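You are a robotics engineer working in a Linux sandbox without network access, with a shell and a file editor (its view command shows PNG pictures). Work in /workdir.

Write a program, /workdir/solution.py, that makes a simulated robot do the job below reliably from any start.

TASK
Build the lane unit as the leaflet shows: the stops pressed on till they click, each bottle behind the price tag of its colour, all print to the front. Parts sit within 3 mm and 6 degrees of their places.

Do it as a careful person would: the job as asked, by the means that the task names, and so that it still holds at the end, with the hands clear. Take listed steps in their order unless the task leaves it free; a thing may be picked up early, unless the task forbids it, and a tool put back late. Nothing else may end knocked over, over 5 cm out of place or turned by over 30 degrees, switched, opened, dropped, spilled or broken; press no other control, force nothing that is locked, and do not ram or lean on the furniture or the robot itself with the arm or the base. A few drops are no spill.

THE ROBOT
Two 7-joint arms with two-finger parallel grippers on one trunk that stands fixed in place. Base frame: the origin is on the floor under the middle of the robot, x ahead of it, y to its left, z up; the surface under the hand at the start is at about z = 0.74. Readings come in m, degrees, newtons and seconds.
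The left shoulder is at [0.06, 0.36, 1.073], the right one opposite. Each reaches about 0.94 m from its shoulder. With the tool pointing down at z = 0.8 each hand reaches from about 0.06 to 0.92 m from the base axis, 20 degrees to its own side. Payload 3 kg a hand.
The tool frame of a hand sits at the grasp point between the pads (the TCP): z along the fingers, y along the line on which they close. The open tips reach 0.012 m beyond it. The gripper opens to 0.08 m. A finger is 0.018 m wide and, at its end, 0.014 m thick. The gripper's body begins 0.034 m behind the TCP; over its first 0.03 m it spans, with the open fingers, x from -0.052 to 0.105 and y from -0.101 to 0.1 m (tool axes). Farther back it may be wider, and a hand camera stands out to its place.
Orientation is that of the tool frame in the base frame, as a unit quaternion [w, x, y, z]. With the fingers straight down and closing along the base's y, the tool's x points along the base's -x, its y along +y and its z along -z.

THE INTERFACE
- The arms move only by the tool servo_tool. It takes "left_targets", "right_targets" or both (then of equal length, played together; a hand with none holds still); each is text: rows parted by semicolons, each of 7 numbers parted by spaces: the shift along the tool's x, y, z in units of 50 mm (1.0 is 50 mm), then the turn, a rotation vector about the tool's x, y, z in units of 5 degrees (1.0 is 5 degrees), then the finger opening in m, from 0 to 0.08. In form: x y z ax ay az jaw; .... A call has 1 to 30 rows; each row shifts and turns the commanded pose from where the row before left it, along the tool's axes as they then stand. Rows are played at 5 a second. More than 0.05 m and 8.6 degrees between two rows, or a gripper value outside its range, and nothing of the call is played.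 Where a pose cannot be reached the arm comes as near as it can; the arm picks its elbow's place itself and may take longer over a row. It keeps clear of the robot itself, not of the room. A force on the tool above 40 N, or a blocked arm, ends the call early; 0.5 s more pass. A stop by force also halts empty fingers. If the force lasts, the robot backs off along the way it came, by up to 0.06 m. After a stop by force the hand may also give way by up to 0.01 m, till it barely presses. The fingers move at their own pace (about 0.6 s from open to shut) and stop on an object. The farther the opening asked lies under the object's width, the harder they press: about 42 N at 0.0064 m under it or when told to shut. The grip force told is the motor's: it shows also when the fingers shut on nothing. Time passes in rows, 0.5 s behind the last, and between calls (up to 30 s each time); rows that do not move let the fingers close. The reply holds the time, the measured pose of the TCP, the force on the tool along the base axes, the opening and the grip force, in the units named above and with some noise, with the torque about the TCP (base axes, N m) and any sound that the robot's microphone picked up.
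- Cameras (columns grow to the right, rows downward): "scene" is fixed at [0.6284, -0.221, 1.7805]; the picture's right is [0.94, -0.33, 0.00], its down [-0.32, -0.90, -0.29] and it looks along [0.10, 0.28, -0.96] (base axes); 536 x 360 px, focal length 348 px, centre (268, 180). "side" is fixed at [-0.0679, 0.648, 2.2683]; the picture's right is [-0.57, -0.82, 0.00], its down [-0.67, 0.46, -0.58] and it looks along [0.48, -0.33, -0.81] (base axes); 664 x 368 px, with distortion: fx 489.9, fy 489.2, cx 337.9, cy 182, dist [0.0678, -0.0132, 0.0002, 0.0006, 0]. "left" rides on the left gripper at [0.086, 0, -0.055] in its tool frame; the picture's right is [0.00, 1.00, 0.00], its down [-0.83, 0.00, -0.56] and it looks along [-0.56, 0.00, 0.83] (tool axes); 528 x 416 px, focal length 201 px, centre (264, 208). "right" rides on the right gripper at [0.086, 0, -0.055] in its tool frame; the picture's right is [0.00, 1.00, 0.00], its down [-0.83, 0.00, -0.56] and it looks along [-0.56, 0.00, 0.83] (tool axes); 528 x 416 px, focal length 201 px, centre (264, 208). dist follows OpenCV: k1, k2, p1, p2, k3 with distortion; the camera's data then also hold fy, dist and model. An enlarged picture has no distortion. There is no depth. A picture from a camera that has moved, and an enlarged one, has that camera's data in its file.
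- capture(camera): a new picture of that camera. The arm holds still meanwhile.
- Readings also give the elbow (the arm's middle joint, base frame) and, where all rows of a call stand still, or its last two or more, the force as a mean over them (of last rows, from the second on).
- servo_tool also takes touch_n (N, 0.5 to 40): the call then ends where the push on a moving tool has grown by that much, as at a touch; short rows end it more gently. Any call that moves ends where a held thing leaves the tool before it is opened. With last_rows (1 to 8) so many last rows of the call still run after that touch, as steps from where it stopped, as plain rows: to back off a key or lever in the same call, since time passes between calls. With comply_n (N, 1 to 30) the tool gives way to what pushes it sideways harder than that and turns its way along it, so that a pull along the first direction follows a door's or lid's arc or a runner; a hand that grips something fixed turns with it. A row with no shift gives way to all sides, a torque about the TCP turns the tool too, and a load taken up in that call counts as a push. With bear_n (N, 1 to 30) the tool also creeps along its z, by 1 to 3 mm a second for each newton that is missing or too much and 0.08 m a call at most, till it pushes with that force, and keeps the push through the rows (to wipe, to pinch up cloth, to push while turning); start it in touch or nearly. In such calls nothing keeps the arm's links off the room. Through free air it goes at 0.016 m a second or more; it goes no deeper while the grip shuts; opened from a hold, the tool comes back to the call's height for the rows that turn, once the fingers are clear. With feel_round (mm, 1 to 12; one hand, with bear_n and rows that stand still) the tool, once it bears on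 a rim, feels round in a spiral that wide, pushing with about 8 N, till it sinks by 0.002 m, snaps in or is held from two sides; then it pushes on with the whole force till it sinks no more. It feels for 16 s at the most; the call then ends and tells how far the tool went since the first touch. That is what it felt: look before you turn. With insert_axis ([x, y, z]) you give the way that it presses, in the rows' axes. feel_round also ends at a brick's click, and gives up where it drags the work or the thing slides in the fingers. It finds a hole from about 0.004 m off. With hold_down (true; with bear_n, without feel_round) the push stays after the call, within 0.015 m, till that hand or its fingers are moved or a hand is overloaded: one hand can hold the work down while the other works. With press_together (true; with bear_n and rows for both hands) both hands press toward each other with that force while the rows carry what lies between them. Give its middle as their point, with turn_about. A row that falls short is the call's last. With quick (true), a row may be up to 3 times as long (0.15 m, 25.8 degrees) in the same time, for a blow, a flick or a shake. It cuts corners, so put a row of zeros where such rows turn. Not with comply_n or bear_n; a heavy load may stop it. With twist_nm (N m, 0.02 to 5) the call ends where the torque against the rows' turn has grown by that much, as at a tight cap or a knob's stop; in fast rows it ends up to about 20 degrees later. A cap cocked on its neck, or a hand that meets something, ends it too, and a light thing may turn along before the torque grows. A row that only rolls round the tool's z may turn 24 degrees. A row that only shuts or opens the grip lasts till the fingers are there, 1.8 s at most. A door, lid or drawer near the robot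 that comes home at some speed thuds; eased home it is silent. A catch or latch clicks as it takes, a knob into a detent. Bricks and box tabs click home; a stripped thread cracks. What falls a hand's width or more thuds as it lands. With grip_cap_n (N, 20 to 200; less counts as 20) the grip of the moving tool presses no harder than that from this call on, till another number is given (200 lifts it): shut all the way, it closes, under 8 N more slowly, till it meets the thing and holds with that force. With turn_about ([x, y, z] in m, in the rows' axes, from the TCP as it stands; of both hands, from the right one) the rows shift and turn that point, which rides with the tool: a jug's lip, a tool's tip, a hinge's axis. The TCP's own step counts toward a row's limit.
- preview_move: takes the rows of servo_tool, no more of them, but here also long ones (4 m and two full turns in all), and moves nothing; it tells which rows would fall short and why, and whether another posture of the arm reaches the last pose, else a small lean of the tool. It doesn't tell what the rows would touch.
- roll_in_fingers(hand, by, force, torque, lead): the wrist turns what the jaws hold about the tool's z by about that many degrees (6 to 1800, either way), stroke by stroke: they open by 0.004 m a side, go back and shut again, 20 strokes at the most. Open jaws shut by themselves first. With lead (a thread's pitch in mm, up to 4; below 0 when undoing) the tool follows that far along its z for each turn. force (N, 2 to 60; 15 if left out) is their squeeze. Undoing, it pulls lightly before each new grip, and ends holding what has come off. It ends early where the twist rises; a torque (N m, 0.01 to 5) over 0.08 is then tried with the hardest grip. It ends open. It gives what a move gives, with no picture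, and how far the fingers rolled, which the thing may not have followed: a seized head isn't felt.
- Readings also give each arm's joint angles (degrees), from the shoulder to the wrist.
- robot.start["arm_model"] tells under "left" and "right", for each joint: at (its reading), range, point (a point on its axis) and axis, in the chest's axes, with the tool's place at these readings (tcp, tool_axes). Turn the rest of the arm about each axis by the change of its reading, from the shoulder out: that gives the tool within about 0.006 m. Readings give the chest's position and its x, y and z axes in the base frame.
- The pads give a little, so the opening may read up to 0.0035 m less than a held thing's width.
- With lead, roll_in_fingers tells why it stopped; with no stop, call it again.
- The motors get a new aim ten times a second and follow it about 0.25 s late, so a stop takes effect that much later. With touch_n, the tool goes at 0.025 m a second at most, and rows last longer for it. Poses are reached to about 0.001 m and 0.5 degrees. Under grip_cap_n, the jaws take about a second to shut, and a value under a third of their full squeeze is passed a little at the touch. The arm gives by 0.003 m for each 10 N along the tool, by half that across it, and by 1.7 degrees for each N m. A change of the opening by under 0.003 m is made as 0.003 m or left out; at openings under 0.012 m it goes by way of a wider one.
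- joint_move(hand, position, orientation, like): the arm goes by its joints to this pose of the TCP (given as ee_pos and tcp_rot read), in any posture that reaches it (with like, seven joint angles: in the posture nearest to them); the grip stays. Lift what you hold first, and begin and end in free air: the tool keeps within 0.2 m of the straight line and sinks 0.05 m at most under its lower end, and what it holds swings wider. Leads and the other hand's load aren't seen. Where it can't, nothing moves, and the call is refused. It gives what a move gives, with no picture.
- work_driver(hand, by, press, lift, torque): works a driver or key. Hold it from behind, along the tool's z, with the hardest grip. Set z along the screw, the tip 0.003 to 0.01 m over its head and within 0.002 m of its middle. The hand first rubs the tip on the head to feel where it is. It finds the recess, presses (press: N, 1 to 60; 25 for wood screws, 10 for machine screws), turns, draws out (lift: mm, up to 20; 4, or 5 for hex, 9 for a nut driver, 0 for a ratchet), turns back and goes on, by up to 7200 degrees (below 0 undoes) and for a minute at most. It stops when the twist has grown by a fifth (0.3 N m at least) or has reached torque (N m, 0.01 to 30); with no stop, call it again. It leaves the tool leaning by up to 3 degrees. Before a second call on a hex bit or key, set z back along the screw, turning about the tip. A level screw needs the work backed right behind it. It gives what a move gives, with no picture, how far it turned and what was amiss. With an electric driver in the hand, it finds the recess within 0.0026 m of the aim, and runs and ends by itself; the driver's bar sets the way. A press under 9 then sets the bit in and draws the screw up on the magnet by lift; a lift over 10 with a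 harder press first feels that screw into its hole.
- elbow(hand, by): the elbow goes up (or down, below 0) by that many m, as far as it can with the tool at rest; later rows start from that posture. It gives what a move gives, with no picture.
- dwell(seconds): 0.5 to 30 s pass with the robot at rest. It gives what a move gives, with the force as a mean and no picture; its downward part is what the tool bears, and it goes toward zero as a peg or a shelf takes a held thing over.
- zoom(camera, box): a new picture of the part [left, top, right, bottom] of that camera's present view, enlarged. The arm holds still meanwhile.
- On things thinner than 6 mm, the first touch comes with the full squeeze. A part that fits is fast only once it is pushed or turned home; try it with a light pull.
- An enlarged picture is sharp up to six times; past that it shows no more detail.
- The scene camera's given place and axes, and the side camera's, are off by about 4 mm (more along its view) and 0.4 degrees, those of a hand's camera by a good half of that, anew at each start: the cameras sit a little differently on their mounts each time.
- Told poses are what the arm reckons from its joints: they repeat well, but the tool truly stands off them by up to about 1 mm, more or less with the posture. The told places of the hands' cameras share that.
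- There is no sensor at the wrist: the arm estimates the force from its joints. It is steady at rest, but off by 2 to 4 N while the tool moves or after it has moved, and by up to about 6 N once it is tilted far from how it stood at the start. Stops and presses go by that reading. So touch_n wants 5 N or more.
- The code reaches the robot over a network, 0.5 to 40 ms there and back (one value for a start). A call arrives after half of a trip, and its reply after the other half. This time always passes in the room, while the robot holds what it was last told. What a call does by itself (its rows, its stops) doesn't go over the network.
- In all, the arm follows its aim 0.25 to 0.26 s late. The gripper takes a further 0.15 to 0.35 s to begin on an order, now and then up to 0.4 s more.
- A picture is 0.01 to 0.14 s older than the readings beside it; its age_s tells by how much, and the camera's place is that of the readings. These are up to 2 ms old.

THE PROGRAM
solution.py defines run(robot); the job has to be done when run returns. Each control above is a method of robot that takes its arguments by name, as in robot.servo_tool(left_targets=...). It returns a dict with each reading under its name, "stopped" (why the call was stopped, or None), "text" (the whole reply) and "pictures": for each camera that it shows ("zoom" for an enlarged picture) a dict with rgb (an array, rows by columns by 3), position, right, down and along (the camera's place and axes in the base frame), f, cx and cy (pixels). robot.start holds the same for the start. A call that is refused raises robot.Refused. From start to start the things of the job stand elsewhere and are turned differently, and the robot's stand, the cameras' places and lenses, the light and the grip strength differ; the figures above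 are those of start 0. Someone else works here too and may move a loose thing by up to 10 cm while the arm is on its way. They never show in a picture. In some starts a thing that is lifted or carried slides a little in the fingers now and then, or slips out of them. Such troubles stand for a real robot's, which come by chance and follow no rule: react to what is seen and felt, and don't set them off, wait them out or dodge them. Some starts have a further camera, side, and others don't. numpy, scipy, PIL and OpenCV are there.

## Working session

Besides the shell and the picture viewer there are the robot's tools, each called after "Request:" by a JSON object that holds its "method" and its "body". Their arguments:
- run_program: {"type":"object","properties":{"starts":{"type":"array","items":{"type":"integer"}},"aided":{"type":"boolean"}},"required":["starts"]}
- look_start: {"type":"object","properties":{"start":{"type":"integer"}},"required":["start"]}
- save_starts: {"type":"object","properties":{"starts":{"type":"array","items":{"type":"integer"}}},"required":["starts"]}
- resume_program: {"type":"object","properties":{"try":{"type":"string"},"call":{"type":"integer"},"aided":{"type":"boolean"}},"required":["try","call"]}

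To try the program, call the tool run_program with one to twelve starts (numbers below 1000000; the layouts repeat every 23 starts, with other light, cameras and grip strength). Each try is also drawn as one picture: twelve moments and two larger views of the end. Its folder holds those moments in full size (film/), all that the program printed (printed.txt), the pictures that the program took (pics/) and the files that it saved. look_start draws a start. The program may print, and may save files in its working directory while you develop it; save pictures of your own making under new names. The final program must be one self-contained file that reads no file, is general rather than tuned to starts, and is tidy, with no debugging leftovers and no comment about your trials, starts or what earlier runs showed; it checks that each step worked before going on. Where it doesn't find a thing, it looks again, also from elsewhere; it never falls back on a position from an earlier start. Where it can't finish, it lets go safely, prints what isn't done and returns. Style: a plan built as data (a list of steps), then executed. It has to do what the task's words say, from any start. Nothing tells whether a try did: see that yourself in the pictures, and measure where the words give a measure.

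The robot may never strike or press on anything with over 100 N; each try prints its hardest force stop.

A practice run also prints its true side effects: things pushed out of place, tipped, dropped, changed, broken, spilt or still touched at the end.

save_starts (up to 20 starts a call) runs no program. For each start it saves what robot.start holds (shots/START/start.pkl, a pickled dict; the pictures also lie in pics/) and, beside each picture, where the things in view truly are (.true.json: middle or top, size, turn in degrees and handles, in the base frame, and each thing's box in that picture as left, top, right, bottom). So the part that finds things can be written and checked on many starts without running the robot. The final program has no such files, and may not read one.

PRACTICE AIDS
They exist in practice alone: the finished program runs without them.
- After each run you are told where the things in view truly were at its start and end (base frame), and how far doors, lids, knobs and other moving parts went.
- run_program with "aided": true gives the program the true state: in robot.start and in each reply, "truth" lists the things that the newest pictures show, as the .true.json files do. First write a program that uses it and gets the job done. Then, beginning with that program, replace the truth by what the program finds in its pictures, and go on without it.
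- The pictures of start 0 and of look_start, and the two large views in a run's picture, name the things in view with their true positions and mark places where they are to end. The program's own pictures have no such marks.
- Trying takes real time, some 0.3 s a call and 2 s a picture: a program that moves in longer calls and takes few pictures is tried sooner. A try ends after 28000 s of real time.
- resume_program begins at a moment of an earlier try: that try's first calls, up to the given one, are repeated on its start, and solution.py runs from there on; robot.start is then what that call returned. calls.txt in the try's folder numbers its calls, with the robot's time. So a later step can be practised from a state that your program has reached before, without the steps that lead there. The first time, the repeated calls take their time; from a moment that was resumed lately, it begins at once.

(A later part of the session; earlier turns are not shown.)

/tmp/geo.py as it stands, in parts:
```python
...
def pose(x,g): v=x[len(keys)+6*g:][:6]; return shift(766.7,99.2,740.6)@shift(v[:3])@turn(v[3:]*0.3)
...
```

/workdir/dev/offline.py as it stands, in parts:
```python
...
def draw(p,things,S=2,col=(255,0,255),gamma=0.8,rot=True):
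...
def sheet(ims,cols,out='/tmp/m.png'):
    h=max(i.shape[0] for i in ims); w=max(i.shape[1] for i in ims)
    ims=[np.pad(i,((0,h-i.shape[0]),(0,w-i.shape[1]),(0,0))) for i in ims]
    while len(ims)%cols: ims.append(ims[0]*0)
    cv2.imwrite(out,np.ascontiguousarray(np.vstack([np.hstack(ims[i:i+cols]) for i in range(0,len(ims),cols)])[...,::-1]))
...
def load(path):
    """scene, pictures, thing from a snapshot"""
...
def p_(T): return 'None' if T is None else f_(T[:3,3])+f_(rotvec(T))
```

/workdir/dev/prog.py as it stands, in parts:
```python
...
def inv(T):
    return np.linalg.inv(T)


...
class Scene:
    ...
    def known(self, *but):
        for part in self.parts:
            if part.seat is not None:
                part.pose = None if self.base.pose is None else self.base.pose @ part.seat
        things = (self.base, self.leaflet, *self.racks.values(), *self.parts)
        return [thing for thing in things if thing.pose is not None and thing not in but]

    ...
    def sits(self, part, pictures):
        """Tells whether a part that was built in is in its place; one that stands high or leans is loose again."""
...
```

```bash
cd /workdir && n=$(grep -n "===== yellow bottle" runs/028_start54/log.txt | head -1 | cut -d: -f1); tail -n +$n runs/028_start54/log.txt | grep -v -E "^\[[0-9]+\]     [lr] t=.*j \([-0-9 ]*\) $" | cut -c1-210 | head -90
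```

```text
[467] ===== yellow bottle 986s
[467] ROUTE bottle/yellow right 4 (0 0 90) w26 lean25 r670 q(19 43 -43) -> lean25 r652 q(28 56 -82) final 0s
[474] check bottle/yellow sup 0.62 e 0.51 len 4.8 moved (-0.4 -2.0 -0.0)(0.0 -0.0 12.8) 
[481]   felt False part on base (113.6 -324.4 19.8)(-0.1 -0.0 -45.7) from (114.0 -324.8 0.1)(-0.0 0.0 -46.0)
[484]   felt False part on base (-20.9 0.3 83.9)(-0.0 -0.2 0.0) from (-20.7 -0.5 109.5)(-0.0 0.3 -0.4)
[487] register True sup 0.56 e 0.52 len 9.2 (764.6 -0.3 740.2)(0.0 -0.0 0.0) ['(0.77 -0.59 -0.38 0.01 0.02 0.02)'] 
[487] in_hand bottle/yellow sup 0.70 e 0.59 len 7.8 slid (-0.5 0.5 0.2)(-75.8 -1.1 -161.1) on base (-22.4 0.4 83.8)(0.8 0.7 178.1) 
[488] ROUTE bottle/yellow right 29 (-0 1 90) w26 - -> lean25 r511 q(-32 20 51) via 2s
[491]     r t=640.7 8 {'touch_n': 7} (620.0 0.4 830.0) F (-1.6 0.5 -0.5) op 24.9 j (61 40 -26) stopped in row 8 (right hand): TOUCH
[491]   felt True part on base (-143.8 1.2 0.3)(-0.0 -0.3 100.2) from (-144.6 -0.9 30.4)(-0.0 0.4 100.1)
[493] ROUTE bottle/yellow left 2 (0 0 90) w26 lean10 r555 q(10 43 52) -> lean10 r669 q(-10 64 -69) final 0s
[500] check bottle/yellow sup 0.70 e 0.72 len 4.1 moved (-2.2 -0.1 -0.0)(-0.0 0.0 0.2) 
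[507]   felt False part on base (-144.0 -0.7 20.1)(0.2 0.1 100.7) from (-143.5 -1.1 0.2)(-0.0 0.0 100.4)
[512]   felt False part on base (-21.1 -0.3 84.3)(-0.3 0.3 -0.1) from (-20.9 -0.4 108.5)(-0.3 -0.2 -0.1)
[515] register True sup 0.57 e 0.51 len 10.3 (765.1 0.1 740.2)(0.0 -0.0 0.1) ['(0.26 -0.40 -0.42 0.00 0.14 0.06)'] 
[515] in_hand bottle/yellow sup 0.67 e 0.64 len 9.4 slid (1.2 -0.3 -0.8)(0.9 -0.4 0.4) on base (-23.3 0.8 84.1)(-0.6 1.2 -0.7) 
[517]   felt False part on base (-21.5 1.0 76.4)(0.1 0.3 -0.3) from (-20.2 -0.1 85.2)(0.1 -0.3 0.3)
[520] register True sup 0.61 e 0.55 len 10.3 (765.0 0.2 740.3)(0.0 -0.1 0.1) ['(0.07 -0.22 -0.55 -0.01 0.15 0.05)'] 
[520] in_hand bottle/yellow sup 0.68 e 0.69 len 9.0 slid (0.1 -0.1 -0.2)(0.1 -0.2 1.0) on base (-21.5 0.4 76.7)(-0.0 0.3 -1.2) 
[522]   felt False part on base (-22.1 -0.6 76.1)(-0.0 0.3 0.3) from (-20.4 -0.4 80.6)(-0.2 -0.3 -0.1)
[526]     l t=689.1 14 {'touch_n': 6} (743.7 -0.8 844.4) F (-0.1 -0.8 0.6) op 24.9 j (-5 68 51) stopped in row 14 (left hand): TOUCH
[526]   felt True part on base (-21.7 0.9 14.9)(0.2 0.1 0.0) from (-21.2 -0.3 76.3)(-0.3 0.1 0.0)
[530] register True sup 0.65 e 0.58 len 10.9 (765.0 0.6 740.2)(-0.0 -0.1 0.1) ['(-0.35 0.05 -0.29 0.02 0.17 0.07)'] 
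[530] sits bottle/yellow False sup 0.38 e 0.30 len 5.6 -> sup 0.60 e 0.57 len 6.2 (-18.9 5.9 15.4)(2.6 -1.3 1.7) 
[530] TROUBLE the part does not sit in its place
[530] ===== yellow bottle 1097s
[530] ROUTE bottle/yellow left 3 (0 0 90) w26 lean12 r660 q(-12 59 -69) -> lean15 r662 q(-16 60 -73) final 0s
[535] check bottle/yellow sup 0.35 e 0.42 len 1.2 moved (0.0 -0.0 0.0)(0.0 -0.0 0.0) 
[539]   felt False part on base (-19.3 5.8 94.6)(2.8 -1.4 1.7) from (-18.9 5.9 15.4)(2.6 -1.3 1.7)
[544]   felt False part on base (-20.1 0.4 84.3)(0.4 -0.2 0.3) from (-21.4 0.2 109.3)(-0.2 0.3 0.2)
[547] register True sup 0.58 e 0.51 len 10.0 (765.0 0.1 740.4)(-0.0 -0.1 0.1) ['(0.30 -0.28 -0.50 -0.00 0.14 0.08)'] 
[547] in_hand bottle/yellow sup 0.62 e 0.62 len 9.0 slid (-0.6 -0.4 0.5)(0.4 -2.1 0.3) on base (-21.4 -3.3 84.1)(-1.9 0.1 -0.1) 
[549]   felt False part on base (-22.0 -0.4 76.7)(-0.1 0.0 -0.2) from (-20.5 0.2 84.7)(-0.1 0.0 -0.2)
[552] register True sup 0.59 e 0.53 len 10.0 (764.9 0.3 740.2)(-0.0 -0.0 0.1) ['(0.21 -0.10 -0.07 0.01 0.12 0.08)'] 
[552] in_hand bottle/yellow sup 0.68 e 0.67 len 9.0 slid (-0.3 0.0 0.1)(0.7 -0.7 0.5) on base (-22.7 -2.0 76.9)(-0.8 0.6 -0.9) 
[554]   felt False part on base (-21.3 -0.5 76.9)(-0.3 -0.0 0.1) from (-20.3 0.6 79.7)(0.2 -0.0 0.2)
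[560]     l t=728.3 14 {'touch_n': 6} (744.5 0.9 845.3) F (0.6 -0.6 0.8) op 24.9 j (-6 67 51) stopped in row 14 (left hand): TOUCH
[560]   felt True part on base (-20.6 -0.3 14.7)(-0.0 -0.1 0.1) from (-21.1 -0.1 77.1)(-0.0 0.2 -0.2)
[564] register True sup 0.64 e 0.58 len 10.6 (764.8 0.2 740.2)(0.0 -0.1 0.1) ['(0.13 -0.10 -0.43 0.02 0.16 0.07)'] 
[564] sits bottle/yellow True sup 0.35 e 0.29 len 5.5 ->  (-18.9 3.6 15.0)(2.0 -0.6 1.6) 
[564] ===== back board 1152s
[564] ROUTE board/teal left 57 (0 76 136) w4 lean25 r712 q(-26 81 79) askew-4 -> lean25 r709 q(-25 75 99) final 0s
[569] check board/teal sup 0.63 e 0.89 len 3.2 moved (0.1 -1.2 -0.0)(0.0 -0.0 0.2) 
[576]     l t=750.0 9 {'touch_n': 18} (864.8 356.0 895.4) F (2.4 -0.2 -2.8) op 4.1 j (-18 69 31) stopped in row 7 (left hand): TOUCH
[576]   felt True part on base (106.8 279.0 19.5)(-0.3 -2.4 0.3) from (103.7 279.0 5.6)(-0.0 0.0 -0.0)
[577]     l t=751.2 6 {'touch_n': 12} (865.0 356.0 895.5) F (-1.1 1.2 -1.9) op 4.1 j (-18 69 31) stopped in row 3 (left hand): TOUCH
[577]   felt True part on base (107.7 279.2 19.5)(-0.2 -2.7 0.3) from (106.8 279.0 19.5)(-0.3 -2.4 0.3)
[578] TROUBLE the part is stuck
[578] ===== back board 1168s
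[587] find board/teal sup 0.75 e 0.83 len 8.0 (868.7 279.4 746.0)(0.0 -0.0 0.2)   7s 
[587] ROUTE board/teal left 56 (0 76 136) w4 lean25 r711 q(-26 81 -101) askew-4 -> lean25 r709 q(-25 75 -81) final 0s
[595]   felt False part on base (114.4 279.1 49.5)(0.1 -4.2 0.0) from (104.3 279.0 5.6)(-0.0 0.0 0.1)
[598]   felt False part on base (67.2 -3.8 48.7)(-6.1 0.2 0.0) from (68.0 -3.4 76.2)(-6.1 0.0 0.2)
[601] register True sup 0.54 e 0.48 len 12.2 (764.9 0.3 740.5)(0.0 -0.1 0.2) ['(-0.25 -0.32 -0.57 -0.05 0.20 0.04)'] 
[601] in_hand board/teal sup 0.71 e 0.89 len 7.0 slid (1.5 -0.1 -0.2)(-0.1 0.2 -0.1) on base (67.7 -1.9 47.9)(-5.8 0.1 0.2) 
[603]   felt False part on base (68.0 -4.6 43.2)(-6.3 -0.3 -0.2) from (67.0 -2.7 47.3)(-5.8 0.2 -0.3)
[612]     l t=797.1 5 {'touch_n': 6} (832.3 85.4 891.3) F (1.1 0.2 1.5) op 4.1 j (-12 76 57) stopped in row 5 (left hand): TOUCH
[612]   felt True part on base (67.9 -3.6 22.9)(-6.1 0.0 0.0) from (68.0 -2.2 42.2)(-5.6 -0.1 0.0)
[613]   felt False part on base (67.5 0.9 28.2)(-2.7 -0.2 0.0) from (67.9 -3.6 22.9)(-6.1 0.0 0.0)
[614]   felt False part on base (67.1 0.8 22.8)(0.0 0.3 0.0) from (67.5 0.9 28.2)(-2.7 -0.2 0.0)
[615]     l t=800.6 3 {'touch_n': 7} (832.6 76.0 890.6) F (0.6 -0.3 1.3) op 4.1 j (-6 76 54) stopped in row 3 (left hand): TOUCH
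[615]   felt True part on base (67.9 1.3 13.4)(0.1 0.2 0.1) from (67.1 0.8 22.8)(0.0 0.3 0.0)
[618] register True sup 0.53 e 0.47 len 11.3 (765.2 0.1 740.4)(-0.0 -0.1 0.1) ['(-0.36 -0.81 -0.22 -0.11 0.23 0.12)'] 
[618] in_hand board/teal sup 0.76 e 0.85 len 5.3 slid (-0.2 0.1 1.1)(0.3 -0.3 0.2) on base (66.4 -0.8 12.8)(-0.1 0.2 -0.3) 
[627] register True sup 0.56 e 0.49 len 11.0 (764.8 -0.3 740.2)(-0.0 -0.1 -0.0) ['(0.60 -0.23 -1.27 -0.02 0.17 0.15)'] 
[627] sits board/teal True sup 0.68 e 0.83 len 8.7 ->  (67.1 -0.3 13.9)(-0.0 0.1 -0.1) 
[630] register True sup 0.56 e 0.50 len 11.7 (765.0 0.3 740.3)(-0.0 -0.1 0.1) ['(0.35 -0.45 -1.17 -0.04 0.11 0.04)'] 
[630] sits board/teal True sup 0.73 e 0.87 len 9.0 ->  (66.9 -0.6 13.7)(-0.2 0.2 -0.0) 
[638] register True sup 0.73 e 0.65 len 12.7 (765.4 -0.8 739.2)(-0.0 -0.1 0.1) ['(0.91 -1.36 -0.07 -0.20 0.17 0.02)'] 
[638] sits board/teal True sup 0.72 e 0.87 len 7.0 ->  (66.9 -0.1 13.5)(0.0 0.4 0.0) 
[638] sits fence/pale blue True sup 0.88 e 0.83 len 4.8 ->  (-41.3 -0.4 13.5)(-0.1 0.3 -0.2) 
[638] sits bottle/orange True sup 0.40 e 0.39 len 8.6 ->  (-24.1 -55.9 13.3)(0.0 2.0 -2.8) 
[638] sits bottle/yellow True sup 0.38 e 0.34 len 9.4 ->  (-21.7 0.6 15.4)(0.4 0.7 1.8) 
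[638] sits bottle/green True sup 0.47 e 0.52 len 8.8 ->  (-22.7 56.9 13.6)(0.7 1.8 -0.0) 
[638] sits tag/orange True sup 0.65 e 0.73 len 7.4 ->  (-67.4 -55.8 14.0)(-0.1 0.5 -0.0) 
[638] sits tag/yellow True sup 0.64 e 0.71 len 6.6 ->  (-67.7 -0.2 15.1)(-0.3 0.6 0.6) 
[638] sits tag/green True sup 0.61 e 0.57 len 7.2 ->  (-67.0 57.4 13.6)(1.4 -0.2 0.2) 
[638] sits divider/white True sup 0.76 e 0.73 len 4.1 ->  (13.5 84.6 15.3)(0.4 0.4 0.3) 
[638] sits divider/white True sup 0.71 e 0.78 len 3.8 ->  (13.7 -28.4 15.3)(-0.6 0.1 -0.1) 
[638] sits divider/white True sup 0.82 e 0.82 len 4.3 ->  (13.5 -84.7 14.9)(-0.9 0.3 0.2) 
[638] sits divider/white True sup 0.63 e 0.65 len 3.6 ->  (13.5 28.5 15.6)(0.1 0.4 0.2) 
[640] END 1271s
```

```bash
cd /workdir && grep -h -c "" /dev/null; for d in runs/02[4-8]*; do [ -f $d/log.txt ] || continue; awk -v d=$(basename $d) '/ROUTE board/{r=$0; g=1} g&&/touch_n.: 18/{f=$0; getline; print d, substr(r,index(r,"teal")+5,75), "|", substr(f,index(f,"F ("),22), substr($0,index($0,"felt"),70); g=0}' $d/log.txt; done | cut -c1-200 | tail -32; grep -l "is stuck" runs/*/printed.txt
```

```text
0
025_start95 NONE 0s | F (-4.4 -0.4 -0.6) op  felt False part on base (12.9 84.2 50.2)(-0.1 -0.1 0.0) from (13.7 84.
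025_start96 left 56 (0 76 136) w4 lean25 r711 q(-26 81 79) askew-4 -> lean25 r709 q(-25 | F (2.5 1.9 2.8) op 3.9 felt False part on base (112.2 277.1 50.1)(-0.0 -4.1 -0.1) from (102.8
025_start96 left 33 (0 76 136) w4 lean90 r500 q(-79 93 -75) -> lean55 r696 q(-58 72 79) | F (5.1 2.5 2.9) op 3.9 felt False part on base (-116.5 509.6 121.8)(4.3 -90.0 3.9) from (-116
025_start97 left 49 (0 40 136) w4 lean20 r710 q(-21 80 -100) askew-4 -> lean20 r709 q(- | F (-0.1 -1.6 0.1) op 3 felt False part on base (114.4 280.6 50.8)(0.2 -4.0 -0.2) from (105.6 
025_start97 left 30 (0 76 136) w4 lean90 r491 q(-85 91 -76) -> lean50 r689 q(-53 73 79) | F (-0.3 -1.9 0.0) op 3 felt False part on base (-119.4 518.7 120.2)(8.0 -89.7 8.3) from (-119
025_start98 left 68 (0 76 136) w4 lean40 r712 q(-41 83 77) askew-4 -> lean40 r712 q(-41 | F (-1.8 0.4 -1.8) op 4 felt False part on base (111.1 279.6 51.5)(-0.2 -3.8 -0.1) from (103.4
025_start98 left 102 (0 76 14) w4 lean90 r418 q(84 90 88) -> lean75 r639 q(-67 96 -128) | F (1.2 2.9 -0.8) op 4. felt False part on base (-263.1 550.2 119.0)(110.2 -29.6 109.7) from (
025_start99 left 45 (0 40 136) w4 lean25 r709 q(-26 80 79) askew-4 -> lean25 r706 q(-25 | F (0.9 0.2 -2.0) op 3. felt False part on base (113.6 280.4 51.9)(0.2 -4.2 -0.5) from (104.7 
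025_start99 left 26 (0 76 136) w4 lean45 r690 q(-47 72 82) -> lean45 r690 q(-48 72 82)  | F (0.2 0.2 -4.0) op 3. felt False part on base (66.7 -5.8 66.6)(0.1 0.0 0.3) from (67.1 -5.6 
027_start41 left 49 (0 0 136) w4 lean20 r711 q(-21 80 -100) askew-4 -> lean20 r708 q(-2 | F (-0.5 0.2 -2.5) op 3 felt False part on base (110.4 276.7 51.1)(-0.1 -3.8 0.4) from (102.2 
027_start52 left 63 (0 76 136) w4 lean40 r712 q(-41 83 77) askew-4 -> lean40 r710 q(-41 | F (-0.2 1.4 -2.8) op 4 felt False part on base (114.1 278.4 49.7)(0.0 -4.0 0.1) from (104.5 2
027_start55 left 56 (0 76 136) w4 lean40 r711 q(-41 82 76) askew-4 -> lean40 r709 q(-41 | F (2.3 -1.3 -2.5) op 4 felt False part on base (115.9 279.3 49.9)(0.2 -4.0 -0.2) from (106.5 
027_start56 left 50 (0 40 136) w4 lean20 r710 q(-21 80 -100) askew-4 -> lean20 r709 q(- | F (1.2 -1.9 0.8) op 4. felt False part on base (114.0 285.6 51.7)(-0.1 -4.1 0.2) from (104.8 
027_start57 left 47 (0 60 136) w4 lean16 r709 q(-16 79 -99) askew-4 -> lean15 r708 q(-1 | F (-1.0 -0.1 -0.7) op  felt False part on base (113.5 281.4 51.3)(-0.1 -4.2 -0.1) from (104.1
027_start58 left 66 (0 76 136) w4 lean25 r714 q(-26 83 -100) askew-4 -> lean25 r709 q(- | F (-0.1 0.0 -1.0) op 4 felt False part on base (113.0 283.6 50.5)(0.3 -3.9 0.2) from (104.4 2
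027_start59 left 51 (0 60 136) w4 lean16 r709 q(-16 79 -99) askew-4 -> lean15 r710 q(-1 | F (0.1 -0.6 0.4) op 4. felt False part on base (111.5 283.5 50.1)(0.4 -4.1 -0.3) from (103.0 
027_start60 left 48 (0 60 136) w4 lean16 r708 q(-16 79 -99) askew-4 -> lean15 r709 q(-1 | F (1.2 0.0 -1.5) op 4. felt False part on base (112.9 282.0 51.1)(0.1 -4.1 0.3) from (103.3 2
027_start61 left 57 (0 76 136) w4 lean25 r711 q(-26 81 79) askew-4 -> lean25 r710 q(-25 | F (1.1 0.2 -0.5) op 4. felt False part on base (111.9 280.4 50.1)(0.1 -3.9 0.0) from (102.7 2
027_start62 left 46 (0 40 136) w4 lean20 r708 q(-21 80 -101) askew-4 -> lean20 r709 q(- | F (-0.2 -1.4 -1.5) op  felt False part on base (113.7 279.6 51.8)(0.1 -4.4 -0.1) from (104.2 
028_start53 left 55 (0 60 136) w4 lean16 r711 q(-16 80 -99) askew-4 -> lean15 r710 q(-1 | F (-1.0 1.8 -1.1) op 4 felt False part on base (112.2 280.2 50.6)(-0.1 -3.9 0.4) from (103.2 
028_start54 left 57 (0 76 136) w4 lean25 r712 q(-26 81 79) askew-4 -> lean25 r709 q(-25 | F (2.4 -0.2 -2.8) op 4 felt True part on base (106.8 279.0 19.5)(-0.3 -2.4 0.3) from (103.7 2
028_start54 left 56 (0 76 136) w4 lean25 r711 q(-26 81 -101) askew-4 -> lean25 r709 q(- | F (0.7 -0.5 -1.1) op 4 felt False part on base (114.4 279.1 49.5)(0.1 -4.2 0.0) from (104.3 2
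028_start60 left 48 (0 40 136) w4 lean20 r709 q(-21 80 -100) askew-4 -> lean20 r710 q(- | F (1.0 -0.5 -0.1) op 4 felt False part on base (112.5 280.5 50.9)(-0.1 -3.9 -0.4) from (104.1
028_start63 left 52 (0 0 136) w4 lean20 r712 q(-21 81 -100) askew-4 -> lean20 r707 q(-2 | F (0.1 -2.3 -0.8) op 4 felt False part on base (113.1 279.2 50.2)(-0.1 -4.2 -0.1) from (103.0
028_start64 left 50 (0 20 136) w4 lean11 r710 q(-11 79 -98) askew-4 -> lean10 r709 q(-1 | F (-2.0 1.2 -2.3) op 4 felt False part on base (114.7 280.5 50.0)(-0.3 -3.8 -0.2) from (105.6
028_start65 left 52 (0 0 136) w4 lean20 r711 q(-21 81 -100) askew-4 -> lean20 r708 q(-2 | F (-0.7 -0.9 0.1) op 4 felt False part on base (111.1 281.6 50.4)(-0.2 -4.0 0.3) from (101.8 
028_start66 left 41 (0 0 136) w4 lean20 r709 q(-21 80 -101) askew-4 -> lean20 r702 q(-2 | F (-0.7 -1.1 -0.7) op  felt False part on base (126.3 273.8 49.9)(-0.0 -3.9 -2.5) from (117.8
028_start67 left 50 (0 40 136) w4 lean20 r710 q(-21 80 -100) askew-4 -> lean20 r709 q(- | F (0.0 0.4 -0.8) op 3. felt False part on base (113.5 281.2 50.9)(-0.1 -4.1 0.3) from (103.8 
028_start68 left 42 (0 40 136) w4 lean25 r708 q(-26 80 79) askew-4 -> lean25 r702 q(-25 | F (0.2 0.1 -1.5) op 3. felt False part on base (119.0 278.0 51.2)(-0.1 -4.3 -0.6) from (109.1
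028_start69 left 53 (0 0 136) w4 lean20 r712 q(-21 81 -101) askew-4 -> lean20 r708 q(-2 | F (-0.7 -0.3 -0.3) op  felt False part on base (112.2 279.7 50.1)(-0.1 -4.2 0.0) from (103.2 
028_start70 left 55 (0 76 136) w4 lean25 r711 q(-26 81 79) askew-4 -> lean25 r709 q(-25 | F (0.4 0.3 1.8) op 4.1 felt False part on base (114.6 279.9 50.2)(-0.2 -4.3 -0.2) from (104.2
028_start71 left 58 (0 60 136) w4 lean16 r712 q(-16 80 -99) askew-4 -> lean15 r709 q(-1 | F (-1.2 -0.3 -1.3) op  felt False part on base (110.5 282.0 49.0)(0.2 -3.8 0.0) from (102.8 2
runs/028_start54/printed.txt
```

```bash
cd /workdir && n=$(grep -n "===== green bottle" runs/028_start65/log.txt | head -1 | cut -d: -f1); tail -n +$n runs/028_start65/log.txt | grep -v -E "^\[[0-9]+\]     [lr] t=.*j \([-0-9 ]*\) $" | cut -c1-190 | head -24; echo; grep -E "register|=====" runs/028_start66/log.txt | awk '/=====/{s=$3" "$4" "$5} /register/{print s, $1, $10,$11,$12,$13,$14}' | cut -c1-80 | awk '{k=$(NF-4)" "$NF; if(k!=p)print; p=k}' | head -30
```

```text
[473] ===== green bottle 1029s
[473] ROUTE bottle/green NONE 0s
[473] TROUBLE no grasp suits the part
[473] ===== green bottle 1030s
[484] find bottle/green sup 0.72 e 0.65 len 20.6 (952.0 -170.7 740.0)(0.0 0.0 -5.6)   6s 
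[484] ROUTE bottle/green right 66 (-7 -0 96) w38 lean70 r712 q(-99 15 -75) -> lean70 r662 q(-101 40 -59) final 4s
[499]   felt False part on base (188.4 -269.5 20.8)(0.3 -0.2 -5.5) from (187.9 -270.1 1.0)(0.0 -0.0 -5.6)
[502]   felt False part on base (-20.9 56.2 84.0)(-0.1 0.1 0.0) from (-21.5 56.1 109.3)(0.0 0.2 0.1)
[505] register True sup 0.51 e 0.51 len 7.8 (765.2 99.3 740.0)(0.0 0.0 0.0) ['(-0.50 0.03 -0.16 -0.02 -0.10 0.04)'] 
[505] in_hand bottle/green sup 0.48 e 0.57 len 7.8 slid (0.0 -0.0 -0.6)(-1.0 -0.4 -0.4) on base (-22.8 55.5 83.2)(-0.8 0.5 -0.8) 
[507]   felt False part on base (-20.3 55.6 76.3)(-0.0 -0.2 -0.0) from (-21.2 56.7 84.2)(0.1 -0.0 -0.0)
[510]     r t=669.6 14 {'touch_n': 6} (737.2 155.4 849.5) F (-3.8 -0.6 -2.1) op 36.2 j (73 79 -58) stopped in row 14 (right hand): TOUCH
[510]   felt True part on base (-21.2 56.2 14.1)(-0.1 -0.2 -0.2) from (-21.2 55.7 77.0)(-0.0 -0.0 -0.0)
[514] register True sup 0.51 e 0.48 len 7.9 (765.6 99.2 740.4)(0.0 0.0 0.0) ['(-0.76 0.13 -0.07 -0.04 -0.16 0.02)'] 
[514] sits bottle/green True sup 0.46 e 0.54 len 7.4 ->  (-21.6 55.9 14.3)(0.0 0.3 -0.2) 
[514] ===== back board 1103s
[514] ROUTE board/teal left 52 (0 0 136) w4 lean20 r711 q(-21 81 -100) askew-4 -> lean20 r708 q(-20 77 -80) final 1s
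[521] check board/teal sup 0.62 e 0.85 len 2.6 moved (-0.5 1.7 -0.0)(0.0 -0.0 0.2) 
[530]   felt False part on base (111.1 281.6 50.4)(-0.2 -4.0 0.3) from (101.8 282.1 5.6)(-0.0 -0.0 0.0)
[533]   felt False part on base (67.1 -4.1 50.3)(-6.0 -0.0 -0.2) from (66.3 -3.1 73.4)(-6.1 0.0 -0.2)
[536] register True sup 0.45 e 0.39 len 10.2 (764.3 99.8 739.7)(-0.0 -0.0 -0.0) ['(0.07 0.03 -0.53 -0.11 -0.06 -0.03)'] 
[536] in_hand board/teal sup 0.72 e 0.90 len 6.7 slid (-1.6 -0.0 1.3)(-0.1 0.2 0.1) on base (69.2 -6.0 50.1)(-5.8 -0.2 -0.1) 
[538]   felt False part on base (68.0 -3.0 42.0)(-6.3 0.1 0.4) from (67.1 -3.6 50.5)(-5.8 -0.1 -0.2)
[547]     l t=714.8 5 {'touch_n': 6} (832.6 112.8 898.2) F (-2.3 -0.5 0.2) op 4.0 j (-13 75 58) stopped in row 5 (left hand): TOUCH

right stop 361s [32] (765.4 99.0 739.8)(-0.1 -0.1 0.0)
middle stop 405s [60] (765.7 98.9 740.2)(-0.1 -0.1 0.1)
left stop 434s [106] (764.4 100.2 739.6)(-0.0 -0.0 0.1)
left divider 495s [130] (764.6 99.9 739.3)(-0.0 -0.0 0.0)
left divider 495s [140] (764.7 100.2 739.5)(-0.0 -0.0 0.1)
middle left divider [160] (764.4 100.1 739.6)(0.0 -0.1 0.1)
middle left divider [172] (764.0 100.5 738.5)(-0.0 0.0 0.0)
middle right divider [190] (764.4 100.1 739.6)(0.0 -0.0 0.0)
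middle right divider [199] (764.6 100.5 739.3)(-0.0 -0.0 -0.0)
right divider 602s [215] (764.5 100.3 739.9)(-0.0 -0.0 -0.1)
right divider 602s [230] (764.5 100.1 738.7)(-0.0 0.1 -0.0)
orange tag 649s [253] (765.5 99.2 739.9)(-0.1 -0.1 -0.0)
orange tag 649s [261] (766.0 99.0 739.6)(-0.0 -0.0 0.0)
green tag 689s [279] (765.9 98.9 740.1)(-0.1 0.0 -0.1)
green tag 689s [297] (762.7 97.4 740.5)(-0.0 0.0 2.5)
green tag 689s [301] (763.1 97.4 740.2)(-0.1 0.0 2.5)
yellow tag 781s [338] (762.0 98.4 739.6)(-0.1 -0.0 2.5)
yellow tag 781s [347] (762.2 98.6 739.9)(-0.1 -0.0 2.5)
front fence 844s [378] (761.6 98.3 739.7)(-0.1 0.0 2.5)
front fence 844s [395] (761.6 98.4 739.8)(-0.0 0.0 2.6)
front fence 844s [399] (761.8 98.3 739.2)(-0.0 0.0 2.6)
orange bottle 954s [415] (762.0 97.5 740.2)(-0.1 -0.0 2.5)
orange bottle 954s [425] (762.1 97.3 739.0)(-0.0 -0.0 2.5)
green bottle 998s [442] (762.2 97.5 740.4)(-0.0 0.0 2.5)
green bottle 998s [457] (762.4 97.5 740.3)(-0.1 0.0 2.6)
yellow bottle 1048s [480] (762.5 97.3 740.1)(-0.1 0.0 2.6)
back board 1093s [501] (761.8 98.2 740.0)(0.0 -0.0 2.6)
back board 1093s [518] (761.6 98.4 739.9)(0.0 -0.1 2.6)
back board 1093s [530] (762.4 98.4 739.4)(0.0 0.0 2.7)
back board 1093s [538] (761.6 97.1 739.7)(0.0 0.0 2.5)
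```

```bash
cd /workdir && cat dev/state.py; grep -h "bottle/green" runs/028_start65/log.txt | head -5 | cut -c1-170; for s in 19 42 65; do grep -h "ROUTE bottle/green" runs/*_start$s/log.txt 2>/dev/null | cut -c1-150; done; grep -h "ROUTE bottle" runs/02[78]*/log.txt | grep -E "r(69|7[01])[0-9] q[^>]*->" | cut -c1-150
```

```text
import sys; sys.path.insert(0,'/workdir/dev')
from plan_test import *
Arm.can_follow=lambda s,p:True
def state(path):
    d=pickle.load(open(path,'rb')); S0,arms=scene_of(0)
    S=Scene(); al=[S.base,S.leaflet]+S.parts; S.top=np.array([d['top'].min(0),d['top'].max(0)],float)
    S.racks={al[k]:Thing(al[k].kind.holder,'table',T) for k,T in d['racks'].items()}
    for t,v in zip(al,d['things']): t.pose,t.seat,t.sunk,t.faced,t.was=v
    for a,v in zip(arms,d['arms']):
        a.__dict__.update(v); a.load=a.load and al[a.load]; a.pose=a.aside
        if a.load: a.pose=a.load.pose@inv(a.grip)
    return S,Planner(S,arms),arms
[14] find bottle/green sup 0.59 e 0.57 len 26.8 (950.8 -171.5 740.0)(0.0 -0.0 -4.5)   29s 
[421] check bottle/green sup 0.52 e 0.48 len 7.2 moved (-0.0 0.0 0.0)(-0.0 -0.0 0.0) 
[443] check bottle/green sup 0.53 e 0.48 len 6.2 moved (9.2 5.2 0.0)(-0.0 -0.0 -1.0) 
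[473] ROUTE bottle/green NONE 0s
[484] find bottle/green sup 0.72 e 0.65 len 20.6 (952.0 -170.7 740.0)(0.0 0.0 -5.6)   6s 
[610] ROUTE bottle/green right 39 (-6 0 97) w38 lean55 r709 q41 -> lean55 r663 q67 final 0s
[634] ROUTE bottle/green right 37 (-6 0 97) w38 - -> lean55 r663 q67 final 0s
[677] ROUTE bottle/green left 8 (0 0 90) w38 lean10 r662 q66 -> lean10 r591 q19 final 0s
[473] ROUTE bottle/green NONE 0s
[484] ROUTE bottle/green right 66 (-7 -0 96) w38 lean70 r712 q(-99 15 -75) -> lean70 r662 q(-101 40 -59) final 4s
[485] ROUTE bottle/green right 52 (0 0 90) w38 lean55 r707 q(59 29 106) -> lean55 r511 q(-56 72 -39) via 2s
[502] ROUTE bottle/green right 53 (0 0 90) w38 lean60 r706 q(71 26 96) -> lean60 r517 q(-59 76 -37) via 7s
[517] ROUTE bottle/green right 52 (0 0 90) w38 lean55 r707 q(59 28 107) -> lean55 r511 q(-56 72 -39) via 3s
[532] ROUTE bottle/green right 53 (0 0 90) w38 lean60 r706 q(71 27 95) -> lean60 r517 q(-59 76 -37) via 2s
[635] ROUTE bottle/orange right 50 (0 0 90) w38 lean45 r706 q(-1 22 1) -> lean45 r506 q(53 62 -133) via 2s
[424] ROUTE bottle/yellow right 50 (0 0 90) w38 lean45 r705 q(-2 21 3) -> lean45 r466 q(60 55 -135) via 4s
[406] ROUTE bottle/orange right 16 (0 0 90) w38 lean10 r705 q(10 76 -91) -> lean10 r652 q(-6 55 31) final 0s
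[400] ROUTE bottle/orange right 24 (0 0 90) w38 lean10 r699 q(-4 64 -157) -> lean10 r694 q(4 84 22) final 0s
[404] ROUTE bottle/green right 4 (-1 9 117) w0 lean50 r705 q(-47 32 -117) -> lean50 r613 q(-83 20 -79) DRAG (-80 -67) 1s
[409] ROUTE bottle/green right 66 (0 6 97) w26 lean60 r709 q(69 30 97) -> lean60 r511 q(-71 66 -41) via 3s
[453] ROUTE bottle/green right 81 (0 7 96) w26 lean70 r715 q(83 37 83) -> lean70 r519 q(-77 75 -36) via 2s
[458] ROUTE bottle/green right 10 (-2 10 117) w0 lean50 r705 q(-30 21 -142) -> lean50 r604 q(-106 10 -66) DRAG (-99 -36) 1s
[474] ROUTE bottle/green right 69 (0 7 96) w26 lean65 r710 q(77 35 87) -> lean65 r515 q(-74 71 -38) via 5s
[498] ROUTE bottle/green right 71 (0 7 96) w26 lean65 r711 q(76 37 87) -> lean65 r515 q(-74 71 -38) via 5s
[522] ROUTE bottle/green right 71 (0 7 96) w26 lean65 r711 q(77 36 87) -> lean65 r515 q(-74 71 -38) via 6s
[394] ROUTE bottle/green right 15 (0 0 90) w38 lean40 r693 q(24 28 -35) -> lean40 r624 q(-51 28 76) final 0s
[422] ROUTE bottle/yellow right 54 (-7 -0 96) w38 lean70 r702 q(89 39 74) -> lean70 r574 q(-130 38 -32) final 3s
[466] ROUTE bottle/orange right 16 (0 0 90) w38 lean45 r696 q(42 30 -58) -> lean45 r588 q(-76 21 98) final 0s
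[501] ROUTE bottle/yellow right 15 (0 0 90) w26 lean35 r694 q(35 48 -68) -> lean35 r662 q(40 54 -88) final 0s
[430] ROUTE bottle/green right 66 (0 6 97) w26 lean60 r709 q(68 33 95) -> lean60 r511 q(-71 66 -41) via 1s
[417] ROUTE bottle/orange right 37 (0 0 90) w26 lean0 r702 q(-0 75 -183) -> lean0 r707 q(0 78 -59) final 0s
[456] ROUTE bottle/green right 50 (0 0 90) w38 lean45 r700 q(31 25 -42) -> lean45 r471 q(76 42 -130) via 2s
[484] ROUTE bottle/green right 66 (-7 -0 96) w38 lean70 r712 q(-99 15 -75) -> lean70 r662 q(-101 40 -59) final 4s
[430] ROUTE bottle/yellow right 43 (0 -6 98) w26 lean50 r711 q(49 38 -68) -> lean50 r670 q(59 54 -98) final 2s
[506] ROUTE bottle/yellow right 10 (0 0 90) w26 lean10 r690 q(10 73 -97) -> lean10 r669 q(10 64 -69) final 0s
```

```bash
cd /workdir && cat > /tmp/t44.py <<'EOF'
import sys; sys.path.insert(0,'/workdir/dev')
from offline import *
import glob
f=glob.glob('/workdir/runs/028_start54/s530_sits*.pkl')[0]
S,pics,t=load(f); S.known(); place=S.base.pose@t.seat
ims=[draw(p,[t,S.base],1.5) for p in pics]
print(S.sits(t,pics),p_(inv(place)@t.pose))
ims+=[draw(p,[t],1.5) for p in pics]
sheet(ims,2)
EOF
python3 /tmp/t44.py; grep -h "sits bottle" runs/02[78]*/log.txt | awk '{print $3,$4,$6}' | sort | awk '{k=$1" "$2; n[k]++; s[k]+=$3} END{for(k in n)print k,n[k],s[k]/n[k]}'
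```

```text
False (2.1 5.9 1.4)(2.6 -1.3 1.7)
bottle/yellow True 44 0.454773
bottle/yellow False 1 0.38
bottle/green True 45 0.496444
bottle/green False 1 0.5
bottle/orange True 45 0.488889
```

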